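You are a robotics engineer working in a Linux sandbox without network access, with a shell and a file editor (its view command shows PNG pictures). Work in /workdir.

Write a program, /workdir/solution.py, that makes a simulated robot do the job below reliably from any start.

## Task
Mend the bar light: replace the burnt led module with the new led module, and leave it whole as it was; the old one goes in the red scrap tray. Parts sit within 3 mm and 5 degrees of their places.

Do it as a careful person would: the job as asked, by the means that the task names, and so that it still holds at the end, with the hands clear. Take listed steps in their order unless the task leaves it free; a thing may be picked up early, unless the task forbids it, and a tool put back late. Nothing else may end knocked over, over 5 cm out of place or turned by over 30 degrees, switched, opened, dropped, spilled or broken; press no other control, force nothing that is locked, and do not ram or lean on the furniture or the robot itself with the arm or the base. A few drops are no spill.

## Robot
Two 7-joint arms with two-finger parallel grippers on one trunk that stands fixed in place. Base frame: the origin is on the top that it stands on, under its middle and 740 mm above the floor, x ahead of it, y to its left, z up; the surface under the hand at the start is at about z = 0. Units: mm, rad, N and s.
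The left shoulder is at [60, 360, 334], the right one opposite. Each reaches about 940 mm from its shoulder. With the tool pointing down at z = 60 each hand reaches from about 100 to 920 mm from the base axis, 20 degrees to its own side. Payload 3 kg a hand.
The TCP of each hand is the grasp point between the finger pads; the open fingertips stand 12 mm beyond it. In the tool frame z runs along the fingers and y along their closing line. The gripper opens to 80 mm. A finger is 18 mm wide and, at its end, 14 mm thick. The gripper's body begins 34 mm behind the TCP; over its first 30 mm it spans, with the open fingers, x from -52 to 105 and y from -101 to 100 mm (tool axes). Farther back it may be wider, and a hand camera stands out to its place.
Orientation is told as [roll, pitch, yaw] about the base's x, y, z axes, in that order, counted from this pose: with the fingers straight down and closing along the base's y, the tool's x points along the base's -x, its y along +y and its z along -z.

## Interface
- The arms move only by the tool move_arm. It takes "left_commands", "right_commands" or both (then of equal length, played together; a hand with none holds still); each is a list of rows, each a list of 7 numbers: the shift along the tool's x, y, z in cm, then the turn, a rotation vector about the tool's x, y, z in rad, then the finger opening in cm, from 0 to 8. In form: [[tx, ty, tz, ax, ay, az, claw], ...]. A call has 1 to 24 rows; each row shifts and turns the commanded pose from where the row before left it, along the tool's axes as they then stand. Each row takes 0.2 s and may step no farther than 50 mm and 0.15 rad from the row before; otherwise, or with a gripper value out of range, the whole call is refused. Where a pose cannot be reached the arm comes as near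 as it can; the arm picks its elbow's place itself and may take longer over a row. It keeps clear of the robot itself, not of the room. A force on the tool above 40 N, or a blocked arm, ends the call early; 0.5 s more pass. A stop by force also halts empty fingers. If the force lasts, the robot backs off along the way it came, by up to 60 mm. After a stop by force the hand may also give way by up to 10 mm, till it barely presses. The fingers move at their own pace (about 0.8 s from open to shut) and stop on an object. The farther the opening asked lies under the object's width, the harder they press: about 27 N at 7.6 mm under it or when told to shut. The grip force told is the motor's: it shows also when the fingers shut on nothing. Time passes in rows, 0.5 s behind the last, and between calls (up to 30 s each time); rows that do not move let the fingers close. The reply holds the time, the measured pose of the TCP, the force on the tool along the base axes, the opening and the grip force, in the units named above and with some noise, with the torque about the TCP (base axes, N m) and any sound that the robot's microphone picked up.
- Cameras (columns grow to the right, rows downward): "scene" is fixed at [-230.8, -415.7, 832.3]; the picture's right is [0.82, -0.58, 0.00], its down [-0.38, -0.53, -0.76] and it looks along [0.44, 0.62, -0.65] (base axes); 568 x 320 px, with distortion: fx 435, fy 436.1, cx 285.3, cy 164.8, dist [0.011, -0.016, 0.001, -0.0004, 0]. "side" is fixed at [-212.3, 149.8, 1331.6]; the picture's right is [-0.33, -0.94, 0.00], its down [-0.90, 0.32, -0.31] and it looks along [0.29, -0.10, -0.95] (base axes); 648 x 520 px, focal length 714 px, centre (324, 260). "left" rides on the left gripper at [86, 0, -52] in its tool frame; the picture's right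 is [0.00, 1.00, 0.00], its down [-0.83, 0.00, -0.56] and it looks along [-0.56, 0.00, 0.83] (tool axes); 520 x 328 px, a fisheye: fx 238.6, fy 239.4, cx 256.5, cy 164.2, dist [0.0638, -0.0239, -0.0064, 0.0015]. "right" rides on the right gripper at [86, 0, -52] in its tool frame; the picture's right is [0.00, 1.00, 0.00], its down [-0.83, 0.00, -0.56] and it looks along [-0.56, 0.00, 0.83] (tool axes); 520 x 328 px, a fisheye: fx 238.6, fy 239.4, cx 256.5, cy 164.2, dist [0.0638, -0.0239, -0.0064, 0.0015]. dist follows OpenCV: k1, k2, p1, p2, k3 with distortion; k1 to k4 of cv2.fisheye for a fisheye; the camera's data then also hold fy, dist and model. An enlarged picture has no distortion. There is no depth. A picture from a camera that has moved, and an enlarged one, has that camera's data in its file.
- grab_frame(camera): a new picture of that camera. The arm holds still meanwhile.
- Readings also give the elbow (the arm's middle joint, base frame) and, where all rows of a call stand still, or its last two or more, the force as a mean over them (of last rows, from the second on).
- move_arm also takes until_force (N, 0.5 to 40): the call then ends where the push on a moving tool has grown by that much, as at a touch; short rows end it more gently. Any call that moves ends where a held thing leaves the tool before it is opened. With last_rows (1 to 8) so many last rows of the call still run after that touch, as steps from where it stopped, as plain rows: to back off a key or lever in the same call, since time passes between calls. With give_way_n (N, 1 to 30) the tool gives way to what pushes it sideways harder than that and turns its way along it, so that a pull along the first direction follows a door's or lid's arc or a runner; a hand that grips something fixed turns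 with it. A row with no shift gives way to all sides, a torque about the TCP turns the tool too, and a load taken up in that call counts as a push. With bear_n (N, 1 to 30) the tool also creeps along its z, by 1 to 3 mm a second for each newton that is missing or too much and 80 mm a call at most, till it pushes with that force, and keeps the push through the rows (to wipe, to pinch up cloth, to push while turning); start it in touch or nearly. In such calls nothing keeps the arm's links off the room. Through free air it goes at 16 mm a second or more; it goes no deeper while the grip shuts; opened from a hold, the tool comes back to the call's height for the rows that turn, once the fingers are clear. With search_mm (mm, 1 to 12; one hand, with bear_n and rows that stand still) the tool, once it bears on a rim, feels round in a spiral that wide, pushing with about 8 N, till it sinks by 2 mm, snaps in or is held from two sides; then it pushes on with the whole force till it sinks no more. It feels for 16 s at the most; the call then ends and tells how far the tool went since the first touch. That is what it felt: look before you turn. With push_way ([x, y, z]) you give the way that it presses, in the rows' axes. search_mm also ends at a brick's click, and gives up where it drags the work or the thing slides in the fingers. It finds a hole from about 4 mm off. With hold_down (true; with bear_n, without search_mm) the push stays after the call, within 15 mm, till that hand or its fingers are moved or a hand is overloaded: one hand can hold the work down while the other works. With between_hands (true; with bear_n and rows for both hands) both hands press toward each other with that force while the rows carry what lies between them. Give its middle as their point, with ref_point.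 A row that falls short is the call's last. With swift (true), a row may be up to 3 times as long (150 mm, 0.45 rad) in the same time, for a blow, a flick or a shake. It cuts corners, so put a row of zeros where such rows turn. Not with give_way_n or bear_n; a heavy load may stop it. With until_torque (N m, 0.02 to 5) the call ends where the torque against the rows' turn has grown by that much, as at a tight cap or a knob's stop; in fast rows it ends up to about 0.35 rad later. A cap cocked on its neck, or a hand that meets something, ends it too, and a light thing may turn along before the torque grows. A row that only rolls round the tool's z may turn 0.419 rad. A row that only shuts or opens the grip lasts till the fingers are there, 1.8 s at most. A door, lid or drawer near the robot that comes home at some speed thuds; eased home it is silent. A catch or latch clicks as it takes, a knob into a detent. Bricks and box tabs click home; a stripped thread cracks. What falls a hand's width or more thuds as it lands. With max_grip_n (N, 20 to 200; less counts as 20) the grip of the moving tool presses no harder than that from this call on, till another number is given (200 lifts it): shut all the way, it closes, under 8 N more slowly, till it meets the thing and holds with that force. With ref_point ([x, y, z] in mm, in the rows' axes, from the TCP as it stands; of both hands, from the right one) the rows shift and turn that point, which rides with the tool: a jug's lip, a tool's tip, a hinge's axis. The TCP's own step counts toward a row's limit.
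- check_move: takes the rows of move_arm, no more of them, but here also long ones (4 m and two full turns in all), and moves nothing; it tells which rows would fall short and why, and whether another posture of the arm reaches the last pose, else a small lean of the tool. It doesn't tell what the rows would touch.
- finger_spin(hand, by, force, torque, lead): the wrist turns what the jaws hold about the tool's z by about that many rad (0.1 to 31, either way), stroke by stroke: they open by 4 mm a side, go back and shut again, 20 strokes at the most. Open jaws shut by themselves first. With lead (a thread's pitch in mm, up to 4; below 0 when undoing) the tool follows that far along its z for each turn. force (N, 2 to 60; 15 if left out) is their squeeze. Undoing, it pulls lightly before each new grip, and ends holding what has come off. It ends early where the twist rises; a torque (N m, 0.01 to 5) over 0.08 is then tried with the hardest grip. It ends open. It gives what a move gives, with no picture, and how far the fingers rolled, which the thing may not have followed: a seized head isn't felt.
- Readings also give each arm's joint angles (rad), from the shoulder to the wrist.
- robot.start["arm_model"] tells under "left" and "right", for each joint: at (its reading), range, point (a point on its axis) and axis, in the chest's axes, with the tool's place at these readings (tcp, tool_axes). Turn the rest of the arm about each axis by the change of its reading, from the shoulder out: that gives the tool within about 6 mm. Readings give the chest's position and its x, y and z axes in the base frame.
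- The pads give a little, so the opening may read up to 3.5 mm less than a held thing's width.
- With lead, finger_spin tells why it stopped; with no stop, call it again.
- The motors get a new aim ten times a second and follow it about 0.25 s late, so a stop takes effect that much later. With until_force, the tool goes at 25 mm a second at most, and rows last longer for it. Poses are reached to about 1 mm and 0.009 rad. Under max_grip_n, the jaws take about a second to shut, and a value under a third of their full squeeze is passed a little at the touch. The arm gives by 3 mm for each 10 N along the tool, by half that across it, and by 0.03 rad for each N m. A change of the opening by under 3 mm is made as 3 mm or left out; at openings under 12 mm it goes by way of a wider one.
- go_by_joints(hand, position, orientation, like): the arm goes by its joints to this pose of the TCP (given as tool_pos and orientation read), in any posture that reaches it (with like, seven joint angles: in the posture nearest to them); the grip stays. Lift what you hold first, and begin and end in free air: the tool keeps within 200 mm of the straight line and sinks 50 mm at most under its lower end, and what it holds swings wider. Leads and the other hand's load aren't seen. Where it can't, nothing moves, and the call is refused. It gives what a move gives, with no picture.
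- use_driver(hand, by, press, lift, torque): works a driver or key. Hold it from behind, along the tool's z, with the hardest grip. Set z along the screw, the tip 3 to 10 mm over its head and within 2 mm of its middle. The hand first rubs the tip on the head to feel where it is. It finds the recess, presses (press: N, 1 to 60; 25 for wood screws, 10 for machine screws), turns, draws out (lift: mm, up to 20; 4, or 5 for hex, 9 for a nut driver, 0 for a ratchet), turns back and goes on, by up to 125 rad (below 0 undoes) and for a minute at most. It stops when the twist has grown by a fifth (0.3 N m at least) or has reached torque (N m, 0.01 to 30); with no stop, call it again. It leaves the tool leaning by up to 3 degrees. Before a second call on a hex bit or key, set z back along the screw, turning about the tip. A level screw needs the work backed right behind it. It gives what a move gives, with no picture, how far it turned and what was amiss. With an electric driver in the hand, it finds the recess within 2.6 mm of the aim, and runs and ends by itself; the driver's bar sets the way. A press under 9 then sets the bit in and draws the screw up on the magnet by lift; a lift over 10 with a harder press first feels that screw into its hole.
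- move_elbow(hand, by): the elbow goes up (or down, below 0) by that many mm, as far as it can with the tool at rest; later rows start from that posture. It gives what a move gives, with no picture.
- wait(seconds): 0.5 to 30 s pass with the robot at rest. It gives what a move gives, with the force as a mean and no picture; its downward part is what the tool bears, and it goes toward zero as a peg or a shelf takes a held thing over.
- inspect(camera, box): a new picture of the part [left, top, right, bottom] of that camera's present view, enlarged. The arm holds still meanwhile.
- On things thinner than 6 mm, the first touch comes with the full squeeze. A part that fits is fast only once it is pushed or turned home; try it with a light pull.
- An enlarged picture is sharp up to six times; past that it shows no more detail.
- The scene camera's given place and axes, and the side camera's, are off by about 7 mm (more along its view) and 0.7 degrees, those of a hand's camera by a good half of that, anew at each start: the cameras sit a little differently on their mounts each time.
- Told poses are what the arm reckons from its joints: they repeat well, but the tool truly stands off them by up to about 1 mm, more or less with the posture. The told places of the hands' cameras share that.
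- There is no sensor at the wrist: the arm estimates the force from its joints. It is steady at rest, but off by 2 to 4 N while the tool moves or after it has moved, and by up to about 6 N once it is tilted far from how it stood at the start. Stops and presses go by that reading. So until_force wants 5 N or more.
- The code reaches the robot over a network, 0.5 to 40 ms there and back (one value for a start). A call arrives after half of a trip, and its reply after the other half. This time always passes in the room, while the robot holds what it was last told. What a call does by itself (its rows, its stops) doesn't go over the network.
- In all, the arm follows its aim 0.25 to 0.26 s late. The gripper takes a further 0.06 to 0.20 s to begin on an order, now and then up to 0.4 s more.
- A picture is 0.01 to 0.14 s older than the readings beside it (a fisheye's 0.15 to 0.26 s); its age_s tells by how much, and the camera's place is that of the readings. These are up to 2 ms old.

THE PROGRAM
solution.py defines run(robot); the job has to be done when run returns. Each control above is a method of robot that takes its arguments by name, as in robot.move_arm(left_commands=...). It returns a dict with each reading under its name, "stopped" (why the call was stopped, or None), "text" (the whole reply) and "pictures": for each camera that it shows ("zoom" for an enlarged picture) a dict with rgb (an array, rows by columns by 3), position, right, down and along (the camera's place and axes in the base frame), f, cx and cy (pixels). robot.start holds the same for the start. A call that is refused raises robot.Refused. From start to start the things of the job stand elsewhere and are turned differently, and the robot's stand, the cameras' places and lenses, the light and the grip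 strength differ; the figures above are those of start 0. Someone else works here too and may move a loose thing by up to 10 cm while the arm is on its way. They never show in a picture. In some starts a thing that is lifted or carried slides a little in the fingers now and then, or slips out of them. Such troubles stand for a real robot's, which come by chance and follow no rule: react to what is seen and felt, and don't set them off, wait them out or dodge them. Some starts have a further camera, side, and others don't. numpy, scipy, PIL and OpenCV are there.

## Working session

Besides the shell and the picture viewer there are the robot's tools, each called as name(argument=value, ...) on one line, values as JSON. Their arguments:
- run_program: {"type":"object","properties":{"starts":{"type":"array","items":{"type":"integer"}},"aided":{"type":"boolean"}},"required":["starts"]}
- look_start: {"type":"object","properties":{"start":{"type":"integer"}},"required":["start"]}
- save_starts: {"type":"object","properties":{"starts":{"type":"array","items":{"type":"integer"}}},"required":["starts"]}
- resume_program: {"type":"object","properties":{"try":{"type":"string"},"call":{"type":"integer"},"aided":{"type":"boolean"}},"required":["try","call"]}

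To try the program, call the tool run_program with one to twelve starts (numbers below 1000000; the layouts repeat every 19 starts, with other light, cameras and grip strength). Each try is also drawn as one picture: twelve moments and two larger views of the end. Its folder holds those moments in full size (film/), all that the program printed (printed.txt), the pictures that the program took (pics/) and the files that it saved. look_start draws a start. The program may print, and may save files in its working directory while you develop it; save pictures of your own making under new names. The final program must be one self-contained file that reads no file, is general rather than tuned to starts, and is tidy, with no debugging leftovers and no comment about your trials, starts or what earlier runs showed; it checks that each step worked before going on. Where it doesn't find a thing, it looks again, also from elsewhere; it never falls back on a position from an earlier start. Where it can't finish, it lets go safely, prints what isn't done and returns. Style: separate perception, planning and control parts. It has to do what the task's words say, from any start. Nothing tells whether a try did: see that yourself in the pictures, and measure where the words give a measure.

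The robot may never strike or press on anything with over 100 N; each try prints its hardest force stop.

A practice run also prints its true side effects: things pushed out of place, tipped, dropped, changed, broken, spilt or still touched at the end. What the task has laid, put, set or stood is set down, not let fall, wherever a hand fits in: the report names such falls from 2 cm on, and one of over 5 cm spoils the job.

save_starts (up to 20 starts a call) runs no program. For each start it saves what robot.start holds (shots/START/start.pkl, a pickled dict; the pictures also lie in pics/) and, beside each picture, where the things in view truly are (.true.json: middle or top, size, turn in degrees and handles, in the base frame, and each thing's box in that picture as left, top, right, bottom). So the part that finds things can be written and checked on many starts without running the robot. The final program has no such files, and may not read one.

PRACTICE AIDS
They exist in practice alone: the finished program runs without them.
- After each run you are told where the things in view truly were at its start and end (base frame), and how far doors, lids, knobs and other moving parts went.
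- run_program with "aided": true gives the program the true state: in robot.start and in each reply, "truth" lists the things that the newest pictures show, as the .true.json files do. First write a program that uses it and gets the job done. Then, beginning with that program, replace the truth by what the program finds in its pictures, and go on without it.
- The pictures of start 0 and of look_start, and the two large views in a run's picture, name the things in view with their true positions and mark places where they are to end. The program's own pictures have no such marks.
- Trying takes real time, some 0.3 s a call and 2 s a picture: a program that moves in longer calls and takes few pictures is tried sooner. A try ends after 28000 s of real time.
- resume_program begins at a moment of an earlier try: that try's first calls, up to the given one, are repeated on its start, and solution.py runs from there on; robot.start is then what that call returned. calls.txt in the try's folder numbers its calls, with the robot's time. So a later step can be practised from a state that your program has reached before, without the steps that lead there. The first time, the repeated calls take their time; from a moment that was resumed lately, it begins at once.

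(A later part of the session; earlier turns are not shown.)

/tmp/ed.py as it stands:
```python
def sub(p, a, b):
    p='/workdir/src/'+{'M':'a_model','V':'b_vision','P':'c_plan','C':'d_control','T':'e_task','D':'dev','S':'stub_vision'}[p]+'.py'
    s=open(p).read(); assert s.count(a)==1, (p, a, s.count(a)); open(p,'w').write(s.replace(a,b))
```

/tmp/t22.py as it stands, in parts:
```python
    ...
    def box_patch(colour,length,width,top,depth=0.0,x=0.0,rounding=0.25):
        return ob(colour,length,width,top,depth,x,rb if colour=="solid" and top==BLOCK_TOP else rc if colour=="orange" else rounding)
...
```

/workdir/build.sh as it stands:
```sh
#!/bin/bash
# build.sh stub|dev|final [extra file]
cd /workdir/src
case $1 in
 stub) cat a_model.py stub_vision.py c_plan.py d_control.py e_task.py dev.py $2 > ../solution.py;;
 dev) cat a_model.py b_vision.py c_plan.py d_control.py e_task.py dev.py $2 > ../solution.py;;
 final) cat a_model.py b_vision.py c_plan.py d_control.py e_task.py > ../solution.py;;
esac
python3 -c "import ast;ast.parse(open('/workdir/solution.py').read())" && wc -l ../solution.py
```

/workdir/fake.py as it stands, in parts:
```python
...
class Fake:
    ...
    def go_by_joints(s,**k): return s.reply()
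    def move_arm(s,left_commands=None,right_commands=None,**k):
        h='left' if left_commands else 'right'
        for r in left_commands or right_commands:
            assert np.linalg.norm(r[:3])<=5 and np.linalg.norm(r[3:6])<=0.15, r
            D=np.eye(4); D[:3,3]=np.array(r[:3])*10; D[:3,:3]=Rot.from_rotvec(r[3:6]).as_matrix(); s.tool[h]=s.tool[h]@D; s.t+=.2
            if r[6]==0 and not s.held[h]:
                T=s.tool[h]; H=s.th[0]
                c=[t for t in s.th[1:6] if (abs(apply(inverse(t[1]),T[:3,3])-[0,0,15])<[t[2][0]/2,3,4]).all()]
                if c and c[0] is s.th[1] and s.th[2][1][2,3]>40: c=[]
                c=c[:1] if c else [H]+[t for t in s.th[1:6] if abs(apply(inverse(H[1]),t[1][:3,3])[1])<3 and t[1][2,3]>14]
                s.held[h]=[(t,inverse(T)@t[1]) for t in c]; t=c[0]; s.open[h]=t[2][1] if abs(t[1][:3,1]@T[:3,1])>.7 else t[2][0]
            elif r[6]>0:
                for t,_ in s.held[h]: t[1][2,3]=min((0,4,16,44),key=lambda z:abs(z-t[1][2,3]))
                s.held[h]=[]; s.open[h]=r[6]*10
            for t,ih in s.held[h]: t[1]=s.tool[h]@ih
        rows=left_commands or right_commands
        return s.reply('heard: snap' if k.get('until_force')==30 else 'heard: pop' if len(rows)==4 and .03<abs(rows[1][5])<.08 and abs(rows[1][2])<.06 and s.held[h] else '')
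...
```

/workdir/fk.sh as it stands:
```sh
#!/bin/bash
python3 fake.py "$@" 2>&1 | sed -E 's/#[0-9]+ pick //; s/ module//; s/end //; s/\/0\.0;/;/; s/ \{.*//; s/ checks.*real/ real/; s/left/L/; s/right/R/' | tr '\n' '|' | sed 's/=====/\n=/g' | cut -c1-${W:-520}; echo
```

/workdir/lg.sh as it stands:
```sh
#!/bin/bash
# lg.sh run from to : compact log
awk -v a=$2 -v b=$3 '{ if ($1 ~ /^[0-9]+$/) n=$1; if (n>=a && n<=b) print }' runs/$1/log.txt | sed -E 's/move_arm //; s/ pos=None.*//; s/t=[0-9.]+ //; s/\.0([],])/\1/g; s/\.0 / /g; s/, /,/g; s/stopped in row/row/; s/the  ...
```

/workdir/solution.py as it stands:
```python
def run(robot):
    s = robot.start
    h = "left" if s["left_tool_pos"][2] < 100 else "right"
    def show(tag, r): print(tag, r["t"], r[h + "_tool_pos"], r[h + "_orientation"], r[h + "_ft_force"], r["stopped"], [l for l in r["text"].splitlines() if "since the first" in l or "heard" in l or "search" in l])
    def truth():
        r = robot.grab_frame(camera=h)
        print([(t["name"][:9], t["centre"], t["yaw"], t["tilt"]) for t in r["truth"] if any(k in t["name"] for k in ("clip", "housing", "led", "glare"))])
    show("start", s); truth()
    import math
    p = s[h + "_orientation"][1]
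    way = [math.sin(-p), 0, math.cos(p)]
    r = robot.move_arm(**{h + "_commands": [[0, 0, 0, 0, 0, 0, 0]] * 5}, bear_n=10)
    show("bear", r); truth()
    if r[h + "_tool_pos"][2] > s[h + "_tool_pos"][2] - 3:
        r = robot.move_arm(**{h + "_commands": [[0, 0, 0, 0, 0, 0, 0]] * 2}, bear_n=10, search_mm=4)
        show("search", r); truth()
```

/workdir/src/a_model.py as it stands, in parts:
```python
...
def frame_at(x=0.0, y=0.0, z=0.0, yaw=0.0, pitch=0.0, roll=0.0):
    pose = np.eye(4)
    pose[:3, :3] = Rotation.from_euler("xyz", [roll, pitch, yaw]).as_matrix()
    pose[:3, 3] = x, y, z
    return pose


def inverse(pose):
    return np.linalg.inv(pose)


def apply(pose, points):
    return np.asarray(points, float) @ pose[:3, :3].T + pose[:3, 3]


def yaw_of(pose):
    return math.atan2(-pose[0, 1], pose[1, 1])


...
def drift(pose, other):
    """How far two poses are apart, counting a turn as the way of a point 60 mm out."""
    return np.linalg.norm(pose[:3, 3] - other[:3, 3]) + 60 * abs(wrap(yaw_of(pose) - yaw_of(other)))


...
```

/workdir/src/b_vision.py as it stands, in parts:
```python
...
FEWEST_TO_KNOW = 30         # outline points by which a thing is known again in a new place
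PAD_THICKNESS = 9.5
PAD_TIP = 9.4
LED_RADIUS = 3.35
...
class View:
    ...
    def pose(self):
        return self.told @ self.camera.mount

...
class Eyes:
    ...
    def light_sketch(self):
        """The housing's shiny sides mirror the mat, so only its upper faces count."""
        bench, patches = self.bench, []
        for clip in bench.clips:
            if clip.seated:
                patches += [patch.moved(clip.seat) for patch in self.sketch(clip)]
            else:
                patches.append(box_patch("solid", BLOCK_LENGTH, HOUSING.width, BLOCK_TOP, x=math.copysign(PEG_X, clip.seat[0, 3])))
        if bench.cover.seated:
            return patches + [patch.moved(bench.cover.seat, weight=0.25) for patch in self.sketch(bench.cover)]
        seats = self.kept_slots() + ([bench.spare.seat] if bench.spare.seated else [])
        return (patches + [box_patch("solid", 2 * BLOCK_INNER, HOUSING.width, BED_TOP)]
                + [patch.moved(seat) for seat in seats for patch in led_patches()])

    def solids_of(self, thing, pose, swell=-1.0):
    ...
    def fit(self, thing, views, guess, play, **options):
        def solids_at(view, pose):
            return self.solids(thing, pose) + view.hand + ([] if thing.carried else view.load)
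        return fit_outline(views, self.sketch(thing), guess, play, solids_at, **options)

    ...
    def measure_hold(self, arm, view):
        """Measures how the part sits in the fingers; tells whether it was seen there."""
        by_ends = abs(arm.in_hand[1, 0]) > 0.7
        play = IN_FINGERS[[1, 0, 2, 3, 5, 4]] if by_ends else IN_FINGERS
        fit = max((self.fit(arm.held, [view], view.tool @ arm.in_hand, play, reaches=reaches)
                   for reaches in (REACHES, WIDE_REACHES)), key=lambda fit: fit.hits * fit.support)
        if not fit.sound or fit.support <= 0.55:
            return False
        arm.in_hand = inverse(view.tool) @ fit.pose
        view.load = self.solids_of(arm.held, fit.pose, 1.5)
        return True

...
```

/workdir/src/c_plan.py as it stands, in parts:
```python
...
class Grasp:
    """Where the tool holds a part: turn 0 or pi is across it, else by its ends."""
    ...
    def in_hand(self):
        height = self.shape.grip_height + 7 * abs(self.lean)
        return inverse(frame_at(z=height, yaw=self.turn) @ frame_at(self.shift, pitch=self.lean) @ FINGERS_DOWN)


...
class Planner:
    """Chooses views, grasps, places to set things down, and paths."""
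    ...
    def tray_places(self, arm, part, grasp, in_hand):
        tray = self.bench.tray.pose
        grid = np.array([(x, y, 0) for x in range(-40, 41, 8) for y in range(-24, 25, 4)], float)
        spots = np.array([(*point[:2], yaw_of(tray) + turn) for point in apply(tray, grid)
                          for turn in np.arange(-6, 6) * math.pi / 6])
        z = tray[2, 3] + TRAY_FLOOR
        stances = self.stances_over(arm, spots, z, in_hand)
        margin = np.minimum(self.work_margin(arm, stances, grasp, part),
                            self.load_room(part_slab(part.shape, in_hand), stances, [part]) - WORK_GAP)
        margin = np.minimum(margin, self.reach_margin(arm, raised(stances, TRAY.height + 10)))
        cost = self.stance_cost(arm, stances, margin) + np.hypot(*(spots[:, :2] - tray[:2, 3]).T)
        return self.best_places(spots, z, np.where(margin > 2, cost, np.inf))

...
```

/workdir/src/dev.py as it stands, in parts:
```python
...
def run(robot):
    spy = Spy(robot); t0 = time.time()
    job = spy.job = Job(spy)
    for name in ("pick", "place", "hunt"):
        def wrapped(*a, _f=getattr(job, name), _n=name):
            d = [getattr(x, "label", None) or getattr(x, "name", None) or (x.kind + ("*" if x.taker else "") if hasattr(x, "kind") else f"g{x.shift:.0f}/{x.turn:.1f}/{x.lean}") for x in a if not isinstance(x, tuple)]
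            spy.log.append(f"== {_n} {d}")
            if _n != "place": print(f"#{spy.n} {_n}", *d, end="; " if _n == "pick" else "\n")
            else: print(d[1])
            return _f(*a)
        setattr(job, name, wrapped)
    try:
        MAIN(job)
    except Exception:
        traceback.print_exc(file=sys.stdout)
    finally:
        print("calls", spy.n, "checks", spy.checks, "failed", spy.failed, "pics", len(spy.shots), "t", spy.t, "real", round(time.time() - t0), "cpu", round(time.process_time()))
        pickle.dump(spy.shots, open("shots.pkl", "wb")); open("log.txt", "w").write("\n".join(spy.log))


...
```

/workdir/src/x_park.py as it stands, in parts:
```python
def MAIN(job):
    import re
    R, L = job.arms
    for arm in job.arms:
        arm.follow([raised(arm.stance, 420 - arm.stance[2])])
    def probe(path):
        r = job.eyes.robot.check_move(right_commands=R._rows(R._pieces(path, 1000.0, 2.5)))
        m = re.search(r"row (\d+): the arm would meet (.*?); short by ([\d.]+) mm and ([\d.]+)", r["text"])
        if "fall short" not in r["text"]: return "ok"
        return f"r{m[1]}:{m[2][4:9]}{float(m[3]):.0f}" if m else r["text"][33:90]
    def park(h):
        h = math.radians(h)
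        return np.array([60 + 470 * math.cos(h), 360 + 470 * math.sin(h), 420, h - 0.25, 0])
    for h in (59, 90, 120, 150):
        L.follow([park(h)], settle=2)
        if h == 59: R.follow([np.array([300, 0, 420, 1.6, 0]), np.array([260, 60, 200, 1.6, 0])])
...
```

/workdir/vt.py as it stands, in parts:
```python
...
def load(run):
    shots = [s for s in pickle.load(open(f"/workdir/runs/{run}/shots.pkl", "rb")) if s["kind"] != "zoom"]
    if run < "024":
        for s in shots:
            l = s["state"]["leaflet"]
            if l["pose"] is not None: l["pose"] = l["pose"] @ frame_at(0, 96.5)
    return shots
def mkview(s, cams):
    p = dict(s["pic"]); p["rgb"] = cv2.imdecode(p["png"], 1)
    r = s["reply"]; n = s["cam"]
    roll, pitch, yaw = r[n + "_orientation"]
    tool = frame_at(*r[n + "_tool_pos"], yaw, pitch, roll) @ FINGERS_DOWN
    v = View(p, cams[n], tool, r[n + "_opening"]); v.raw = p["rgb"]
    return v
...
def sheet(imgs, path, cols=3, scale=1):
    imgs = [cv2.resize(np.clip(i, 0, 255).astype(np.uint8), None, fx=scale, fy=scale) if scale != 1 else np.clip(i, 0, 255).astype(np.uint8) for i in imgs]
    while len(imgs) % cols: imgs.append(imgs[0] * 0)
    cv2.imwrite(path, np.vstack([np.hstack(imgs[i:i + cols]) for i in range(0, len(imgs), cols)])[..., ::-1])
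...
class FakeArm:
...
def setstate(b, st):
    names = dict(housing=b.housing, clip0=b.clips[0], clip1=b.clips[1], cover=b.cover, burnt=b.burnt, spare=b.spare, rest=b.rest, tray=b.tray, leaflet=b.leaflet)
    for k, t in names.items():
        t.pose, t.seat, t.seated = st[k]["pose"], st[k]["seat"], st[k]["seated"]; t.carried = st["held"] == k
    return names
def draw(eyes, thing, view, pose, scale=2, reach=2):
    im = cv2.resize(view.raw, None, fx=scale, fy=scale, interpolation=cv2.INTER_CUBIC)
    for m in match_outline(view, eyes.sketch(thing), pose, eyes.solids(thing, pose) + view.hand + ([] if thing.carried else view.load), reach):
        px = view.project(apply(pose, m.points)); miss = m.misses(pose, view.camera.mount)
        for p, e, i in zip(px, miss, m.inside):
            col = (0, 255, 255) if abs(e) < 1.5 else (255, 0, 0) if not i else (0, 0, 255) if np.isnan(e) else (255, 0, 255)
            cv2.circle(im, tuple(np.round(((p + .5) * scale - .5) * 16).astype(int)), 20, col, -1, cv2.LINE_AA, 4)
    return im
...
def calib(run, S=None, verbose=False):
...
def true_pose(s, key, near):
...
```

```bash
cd /workdir && python3 - <<'E'
exec(open('/tmp/ed.py').read())
sub('V','''                patches.append(box_patch("solid", BLOCK_LENGTH, HOUSING.width, BLOCK_TOP, x=math.copysign(PEG_X, clip.seat[0, 3])))''','''                middle = math.copysign(PEG_X, clip.seat[0, 3])
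                patches.append(box_patch("solid", BLOCK_LENGTH, HOUSING.width, BLOCK_TOP, x=middle, rounding=0.0))''')
E
sed -n 160,182p runs/025_start28/log.txt | sed -E 's/move_arm //; s/ pos=None.*//; s/t=[0-9.]+ //; s/\.0([],])/\1/g; s/\.0 / /g; s/, /,/g' | cut -c1-330; W=300 ./lg.sh 024_start27 112 140 | grep -v "^    "
```

```text
151 left pick/grip/go/follow pos=[133.3,-70.8,38.1] o=[0.005,-0.003,-1.3] F=[-0.6,1,0.4] open=41.9   
152 grab_frame left pick/grip/look
      bar light [152,125,26] -96 0; led modul [241,245,17] -120 0; led modul [146,66,21] -96 0; glare fra [282,72,9] -135 0; opal diff [282,72,20] -135 0; end clip [270,157,8] -30 0; end clip [234,-48,8] -75 0; burnt led [130,-70,5] -75 0; red scrap [230,-190,15] -90 0
153 left pick/grip/follow pos=[131.6,-70.9,35] o=[0.005,-0.003,-1.3] F=[0.7,0.5,0.9] open=41.9   
154 left pick/grip/lower pos=[131.8,-70.7,13.7] o=[0,0.004,-1.3] F=[-0.7,1.4,3.5] open=41.9   
155 left pick/grip/close/set_claw pos=[131.8,-70.6,13.7] o=[0,0.004,-1.3] F=[-0.6,1.4,3.8] open=25.4   
156 left pick/grip/close/set_claw pos=[131.8,-70.6,13.7] o=[0,0.005,-1.3] F=[-0.7,1.4,3.6] open=25.2   
157 left pick/follow pos=[131.4,-71,27.6] o=[0,0.004,-1.298] F=[-0.4,1.6,-0.6] open=25.2   
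158 left pick/follow pos=[131.4,-70.2,37.9] o=[0,0.005,-1.3] F=[-0.1,2,-0.7] open=25.2   
159 grab_frame left pick/look
      bar light [152,125,26] -96 0; led modul [241,245,17] -120 0; led modul [146,66,21] -96 0; glare fra [282,72,9] -135 0; opal diff [282,72,20] -135 0; end clip [270,157,8] -30 0; end clip [234,-48,8] -75 0; burnt led [131,-69,30] -74 0; red scrap [230,-190,15] -90 0
== place ['left','scrap']
161 left place/approach/sight/views/go/follow pos=[236.6,-188.6,42.2] o=[-0.004,0.007,0.007] F=[-0.7,1.9,-0.4] open=25.2   
162 grab_frame left place/approach/sight/views/look
      bar light [152,125,26] -96 0; led modul [241,245,17] -120 0; glare fra [282,72,9] -135 0; opal diff [282,72,20] -135 0; end clip [270,157,8] -30 0; end clip [234,-48,8] -75 0; burnt led [235,-189,34] 0 0; red scrap [230,-190,15] -90 0
164 left place/set_down/go/follow pos=[232.8,-189.3,42.1] o=[0.003,0.002,0.007] F=[-0.4,1.1,0.6] open=25.2   
165 left place/set_down/lower pos=[232.3,-189.9,17.7] o=[0.002,0.004,0.007] F=[-0.3,3.3,5.6] open=25.2   
166 left place/release/set_claw pos=[232.8,-189.1,16.3] o=[-0.002,-0.004,0.007] F=[-0.5,2,3.2] open=42.3   
167 left place/back_off/follow pos=[232.3,-188.4,40.5] o=[-0.003,-0.004,0.007] F=[-0.3,1,-1.2] open=42.1   
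168 grab_frame left place/confirm/look
      bar light [152,125,26] -96 0; led modul [241,245,17] -120 0; glare fra [282,72,9] -135 0; opal diff [282,72,20] -135 0; end clip [270,157,8] -30 0; end clip [234,-48,8] -75 0; burnt led [230,-190,9] 0 0; red scrap [230,-188,15] -90 0
== pick ['right','new module','g0/3.1/0.0']
170 left pick/grip/engage/park/go/follow pos=[319.3,647,370.5] o=[-0.002,0.002,0.768] F=[-0.3,-0.1,0.8] open=42.1   
112 left pick/grip/lower pos=[149.3,48.6,32] o=[0.002,-0.005,-1.016] F=[0.5,-0.4,-0.2] open=59.9   
113 left pick/grip/close/set_claw pos=[149.7,48.6,32.1] o=[0,0.004,-1.016] F=[0.9,-0.5,-0.5] open=43.7   
114 left pick/grip/close/set_claw pos=[149.7,48.7,32.1] o=[0,0.004,-1.016] F=[0.6,-0.2,-0.8] open=43.6   
115 left pick/follow pos=[149.3,48.8,45.8] o=[0,0.004,-1.016] F=[0.9,0.2,-2.3] open=43.6   
116 left pick/follow pos=[149.2,48.8,72.2] o=[0,0.004,-1.016] F=[0.1,0.1,-3] open=43.6   
117 grab_frame left pick/look
== place ['left','aside']
119 left place/approach/views/go/follow pos=[125.9,-128.1,42.8] o=[-0.004,0,-1.569] F=[1.4,0.7,-2.1] open=43.6   
120 grab_frame left place/approach/views/look
122 left place/set_down/go/follow pos=[125.8,-128,42.1] o=[0.001,0.009,-1.569] F=[1.3,0.5,-1.4] open=43.6   
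123 left place/set_down/lower pos=[125.9,-128.4,16.2] o=[0.001,0.007,-1.569] F=[1.3,-0.2,-1.1] open=43.6   
124 left place/release/set_claw pos=[126,-128.4,16.2] o=[0.001,0.007,-1.569] F=[1.2,-0.1,0.2] open=60.5   
125 left place/back_off/follow pos=[126.1,-128.2,52.9] o=[0.001,0.007,-1.569] F=[1.3,-0.4,-1.2] open=60.5   
126 grab_frame left place/confirm/look
128 left next_move/find_burnt/go/follow pos=[158.8,55.7,130.1] o=[0.003,0,-1.573] F=[1.6,-0.3,-0.4] open=60.5   
129 grab_frame left next_move/find_burnt/look
== pick ['left','burnt module','g0/0.0/0.0']
130 left pick/grip/set_claw pos=[158.7,55.6,130] o=[0.003,0,-1.573] F=[1.7,-0.3,-0.4] open=42.5   
132 left pick/grip/go/follow pos=[156.3,35.1,55.6] o=[-0.003,0,-1.019] F=[1.2,-0.7,-0.5] open=42.5   
133 grab_frame left pick/grip/look
134 left pick/grip/follow pos=[157,34.8,51] o=[-0.003,0,-1.019] F=[1.6,-0.3,-0.3] open=42.5   
135 left pick/grip/lower pos=[156.9,34.8,29.8] o=[-0.003,0,-1.019] F=[1.1,0.1,0] open=42.5   
136 left pick/grip/close/set_claw pos=[157.2,34.5,30] o=[0.004,0.003,-1.017] F=[1.5,0,0] open=25.4   
137 left pick/grip/close/set_claw pos=[157.2,34.4,30] o=[0.004,0.003,-1.017] F=[1.5,0.2,0.1] open=25   
138 left pick/follow pos=[156.8,34.9,44.6] o=[0.004,0.003,-1.017] F=[0.1,0,-0.8] open=25   
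139 left pick/follow pos=[156.8,34.7,55.3] o=[0.004,0.003,-1.017] F=[1.5,-0.8,-1.5] open=25   
140 grab_frame left pick/look
== place ['left','scrap']
== place ['left','aside']
```

```bash
cd /workdir && cat > /tmp/t23.py <<'E'
exec(open('/workdir/vt.py').read())
S=load("024_start27"); eyes,_=calib("024_start27",S); b=eyes.bench
s=[x for x in S if x["n"]==140][0]; st=s["state"]; names=setstate(b,st); v=mkview(s,eyes.cameras)
class A: pass
arms=[]
for n,side in (("right",-1),("left",1)):
    a=A(); a.name=n; a.side=side; a.shoulder=np.array([60,360*side],float); arms.append(a)
arm=arms[1]; arm.held=b.burnt; arm.in_hand=st["in_hand"]; g=Grasp(MODULE,0,0.0)
print(eyes.measure_hold(arm,v), np.round(inverse(st["in_hand"])@arm.in_hand,2))
P=Planner(b,eyes.mat,arms)
print(b.tray.pose[:3,3], yaw_of(b.tray.pose), [(k,None if t.pose is None else t.pose[:3,3].round()) for k,t in names.items()])
for ih in (st["in_hand"],arm.in_hand): print([(round(c),p[:3,3].round(),round(yaw_of(p),2)) for c,p in P.tray_places(arm,b.burnt,g,ih)])
E
python3 /tmp/t23.py; grep -n "check" runs/024_start27/log.txt | cut -c1-300
```

```text
True [[  1.     0.    -0.06 -26.82]
 [ -0.     1.     0.     0.45]
 [  0.06  -0.     1.     6.29]
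 [  0.     0.     0.     1.  ]]
[ 233.09479179 -292.73690387    0.        ] -1.5810113936810715 [('housing', array([157.,  35.,   0.])), ('clip0', array([246., 217.,   0.])), ('clip1', array([306., 325.,   0.])), ('cover', array([ 126., -144.,    0.])), ('burnt', array([157.,  35.,  16.])), ('spare', array([271., 115.,   0.])), ('rest', None), ('tray', array([ 233., -293.,    0.])), ('leaflet', array([450., -16.,   0.]))]
[(89, array([ 233., -293.,    4.]), -2.63), (98, array([ 237., -293.,    4.]), 3.13), (183, array([ 237., -293.,    4.]), -0.53)]
[]
```

```bash
cd /workdir && cat > /tmp/t24.py <<'E'
exec(open('/workdir/vt.py').read())
import os
tiles=[]
for run in [os.path.basename(p) for a in sys.argv[1:] for p in sorted(glob.glob(f"runs/{a}*"))]:
    S=load(run); eyes,_=calib(run,S); b=eyes.bench; line=run[4:]
    for s in S:
        st=s["state"]; held=st["held"]
        if not held or not s["truth"]: continue
        names=setstate(b,st); v=mkview(s,eyes.cameras); part=names[held]
        arm=FakeArm(s["cam"]); arm.held=part; arm.in_hand=st["in_hand"]; v.load=eyes.solids_of(part,v.tool@arm.in_hand,3)
        ok=eyes.measure_hold(arm,v); P=v.tool@arm.in_hand; tp=true_pose(s,held,P)
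        if tp is None: continue
        h=part.shape.height/2 if held!="cover" else 9
        e=frame_at(yaw=yaw_of(v.tool@FINGERS_DOWN))[:3,:3].T@(apply(P,[0,0,h])-tp[:3,3]-[0,0,h])
        if not ok or abs(e).max()>2.8:
            line+=f" | {s['n']} {held} {'' if ok else 'UNSEEN'} {e.round(0)}"
            tiles.append(draw(eyes,part,v,P,2)[280:,320:720])
    print(line)
if tiles: sheet(tiles[:15],"/workdir/v/a.png",5,0.8)
E
timeout 570 python3 /tmp/t24.py 024 025
```

```text
start19 | 128 burnt UNSEEN [ 0. -0. -1.]
start23 | 128 burnt UNSEEN [-1. -0. -0.]
start27 | 140 burnt  [-27.   0.   6.] | 143 burnt  [-5.  0.  2.] | 168 burnt  [ 0.  1. -6.] | 172 burnt UNSEEN [ 1.  0. -6.]
start30 | 127 burnt UNSEEN [-1. -0. -0.]
start32 | 129 burnt UNSEEN [-0. -0.  0.]
start33 | 130 burnt UNSEEN [-0. -0.  0.]
start20 | 127 burnt UNSEEN [-1.  0.  0.]
start22 | 129 burnt UNSEEN [ 0. -0.  0.]
start28 | 134 burnt  [-26.  -2.   3.] | 137 burnt UNSEEN [-27.  -1.   5.]
start29 | 129 burnt UNSEEN [ 1.  0. -0.] | 154 spare UNSEEN [-1. -1. -2.]
start34 | 135 burnt  [-22.  -0.   2.] | 138 burnt UNSEEN [-21.   0.   3.] | 159 burnt  [-2.  0. -4.]
start35 | 129 burnt UNSEEN [-0. -1.  0.] | 133 burnt  [-8.  0.  2.] | 267 clip1  [ 3.  0. -5.]
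start37 | 129 burnt UNSEEN [-1.  0.  0.]
```

View /workdir/v/a.png

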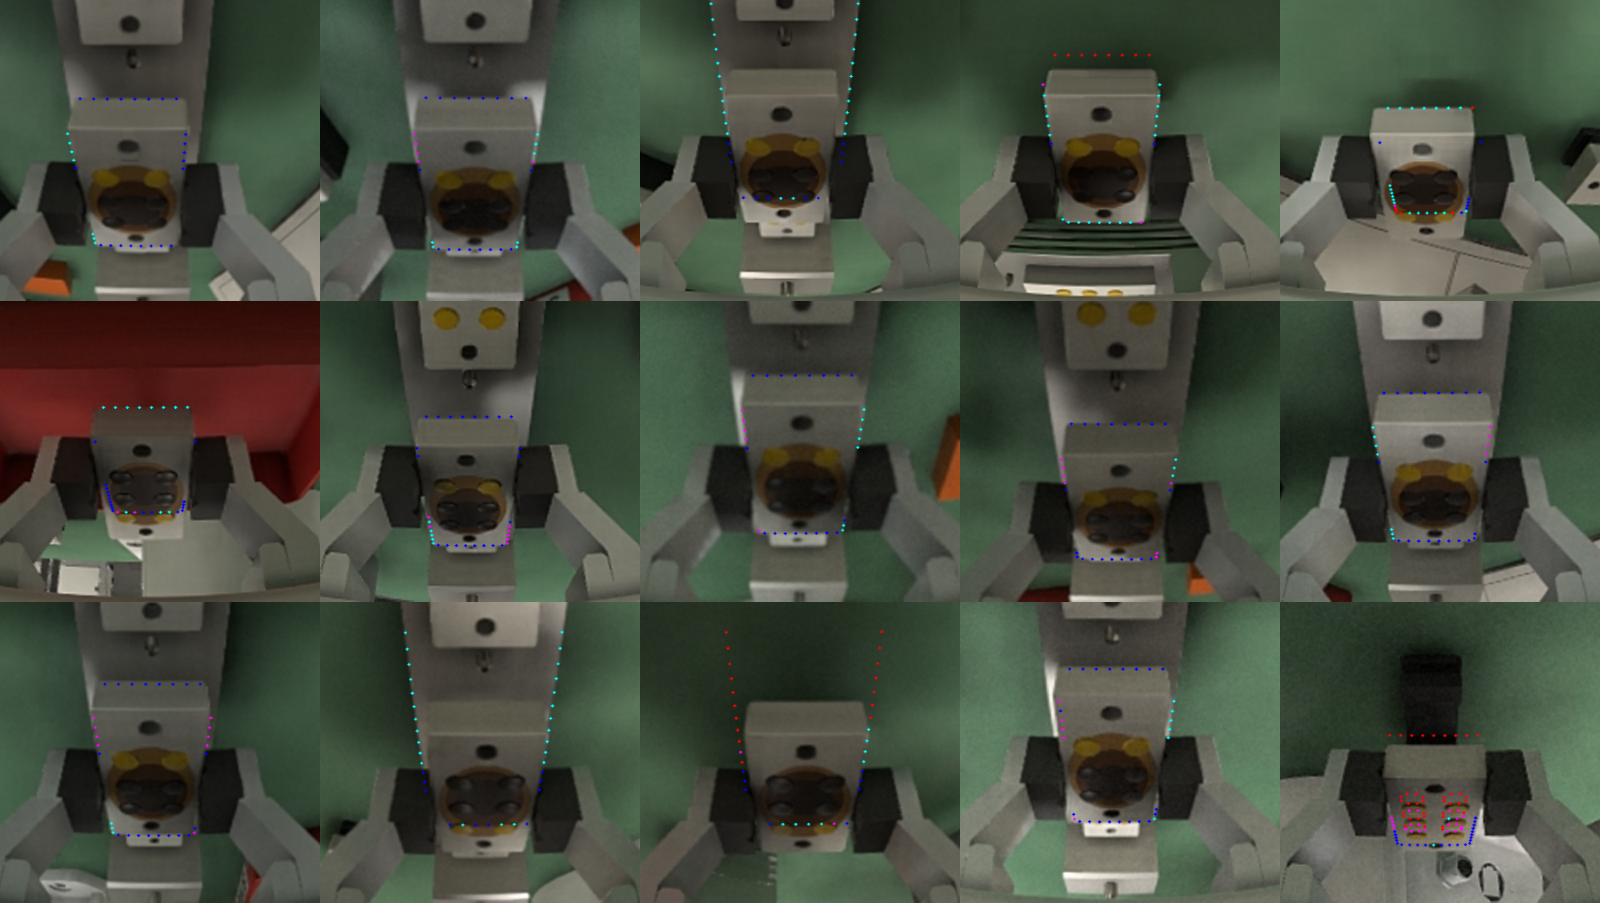

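```bash
cd /workdir && python3 - <<'E'
exec(open('/tmp/ed.py').read())
sub('V','''        by_ends = abs(arm.in_hand[1, 0]) > 0.7
''','''        if arm.held is self.bench.burnt:
            return False    # its outline is unclear, and it has no seat to meet
        by_ends = abs(arm.in_hand[1, 0]) > 0.7
''')
sub('V','''        if not fit.sound or fit.support <= 0.55:
            return False''','''        if not fit.sound or fit.support < 0.55 or drift(fit.pose, view.tool @ arm.in_hand) > LONGEST_SLIDE:
            return False''')
sub('V','''PAD_THICKNESS = 9.5\n''','''LONGEST_SLIDE = 15.0        # of a part in the fingers\nPAD_THICKNESS = 9.5\n''')
sub('P','''np.where(margin > 2, cost, np.inf))''','''np.where(margin > (-1 if part.carried else 2), cost, np.inf))''')
sub('D','''    for name in ("pick", "place", "hunt"):''','''    for arm in job.arms:
        def feel(*a, _f=arm.feel_in, _arm=arm):
            p = _arm.stance; _f(*a); print(f"  #{spy.n} feel_in", np.round(_arm.stance - p, 1)[:3])
        arm.feel_in = feel
    for name in ("pick", "place", "hunt"):''')
E
sed -i 's/    def move_arm(s,left_commands=None,right_commands=None,\*\*k):/    def move_arm(s,left_commands=None,right_commands=None,**k):/' fake.py; ./fk.sh 0 1 15 18 | cut -c1-400; ./build.sh dev
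```

```text
= 0|L clip g0/0.0; aside|R clip g0/0.0; aside|R cover g-18/3.1; aside|slot 0|L burnt g0/0.0; scrap|R new g0/3.1; seat|R cover g-18/3.1; seat|L clip g0/0.0; seat|R clip g0/0.0; seat|UNDONE: []|calls 233 real 5 cpu 5|
= 1|L clip g0/0.0; aside|R clip g0/0.0; aside|L cover g-18/0.0; aside|slot 0|L burnt g-12/0.0; scrap|R new g0/3.1/-0.12; aside*|L new g0/0.0; seat|L cover g-18/0.0; seat|L clip g0/0.0; seat|R clip g0/0.0; seat|UNDONE: []|calls 257 real 19 cpu 25|
= 15|R clip g0/3.1; aside|R clip g0/0.0/-0.12; aside|R cover g-18/3.1; aside|slot 0|R burnt g0/3.1; aside*|L burnt g0/3.1; scrap|R new g0/1.6; aside*|R new g0/3.1; seat|R cover g-18/3.1; seat|R clip g0/3.1; seat|R clip g0/0.0/-0.12; seat|UNDONE: []|calls 281 real 31 cpu 55|
= 18|L clip g0/0.0; aside|R clip g0/0.0; aside|R cover g-18/3.1; aside|slot 0|L burnt g0/0.0; scrap|R new g-12/3.1/-0.12; seat|R cover g-18/3.1; seat|L clip g0/0.0; seat|R clip g0/0.0; seat|UNDONE: []|calls 234 real 5 cpu 60|

2067 ../solution.py
```

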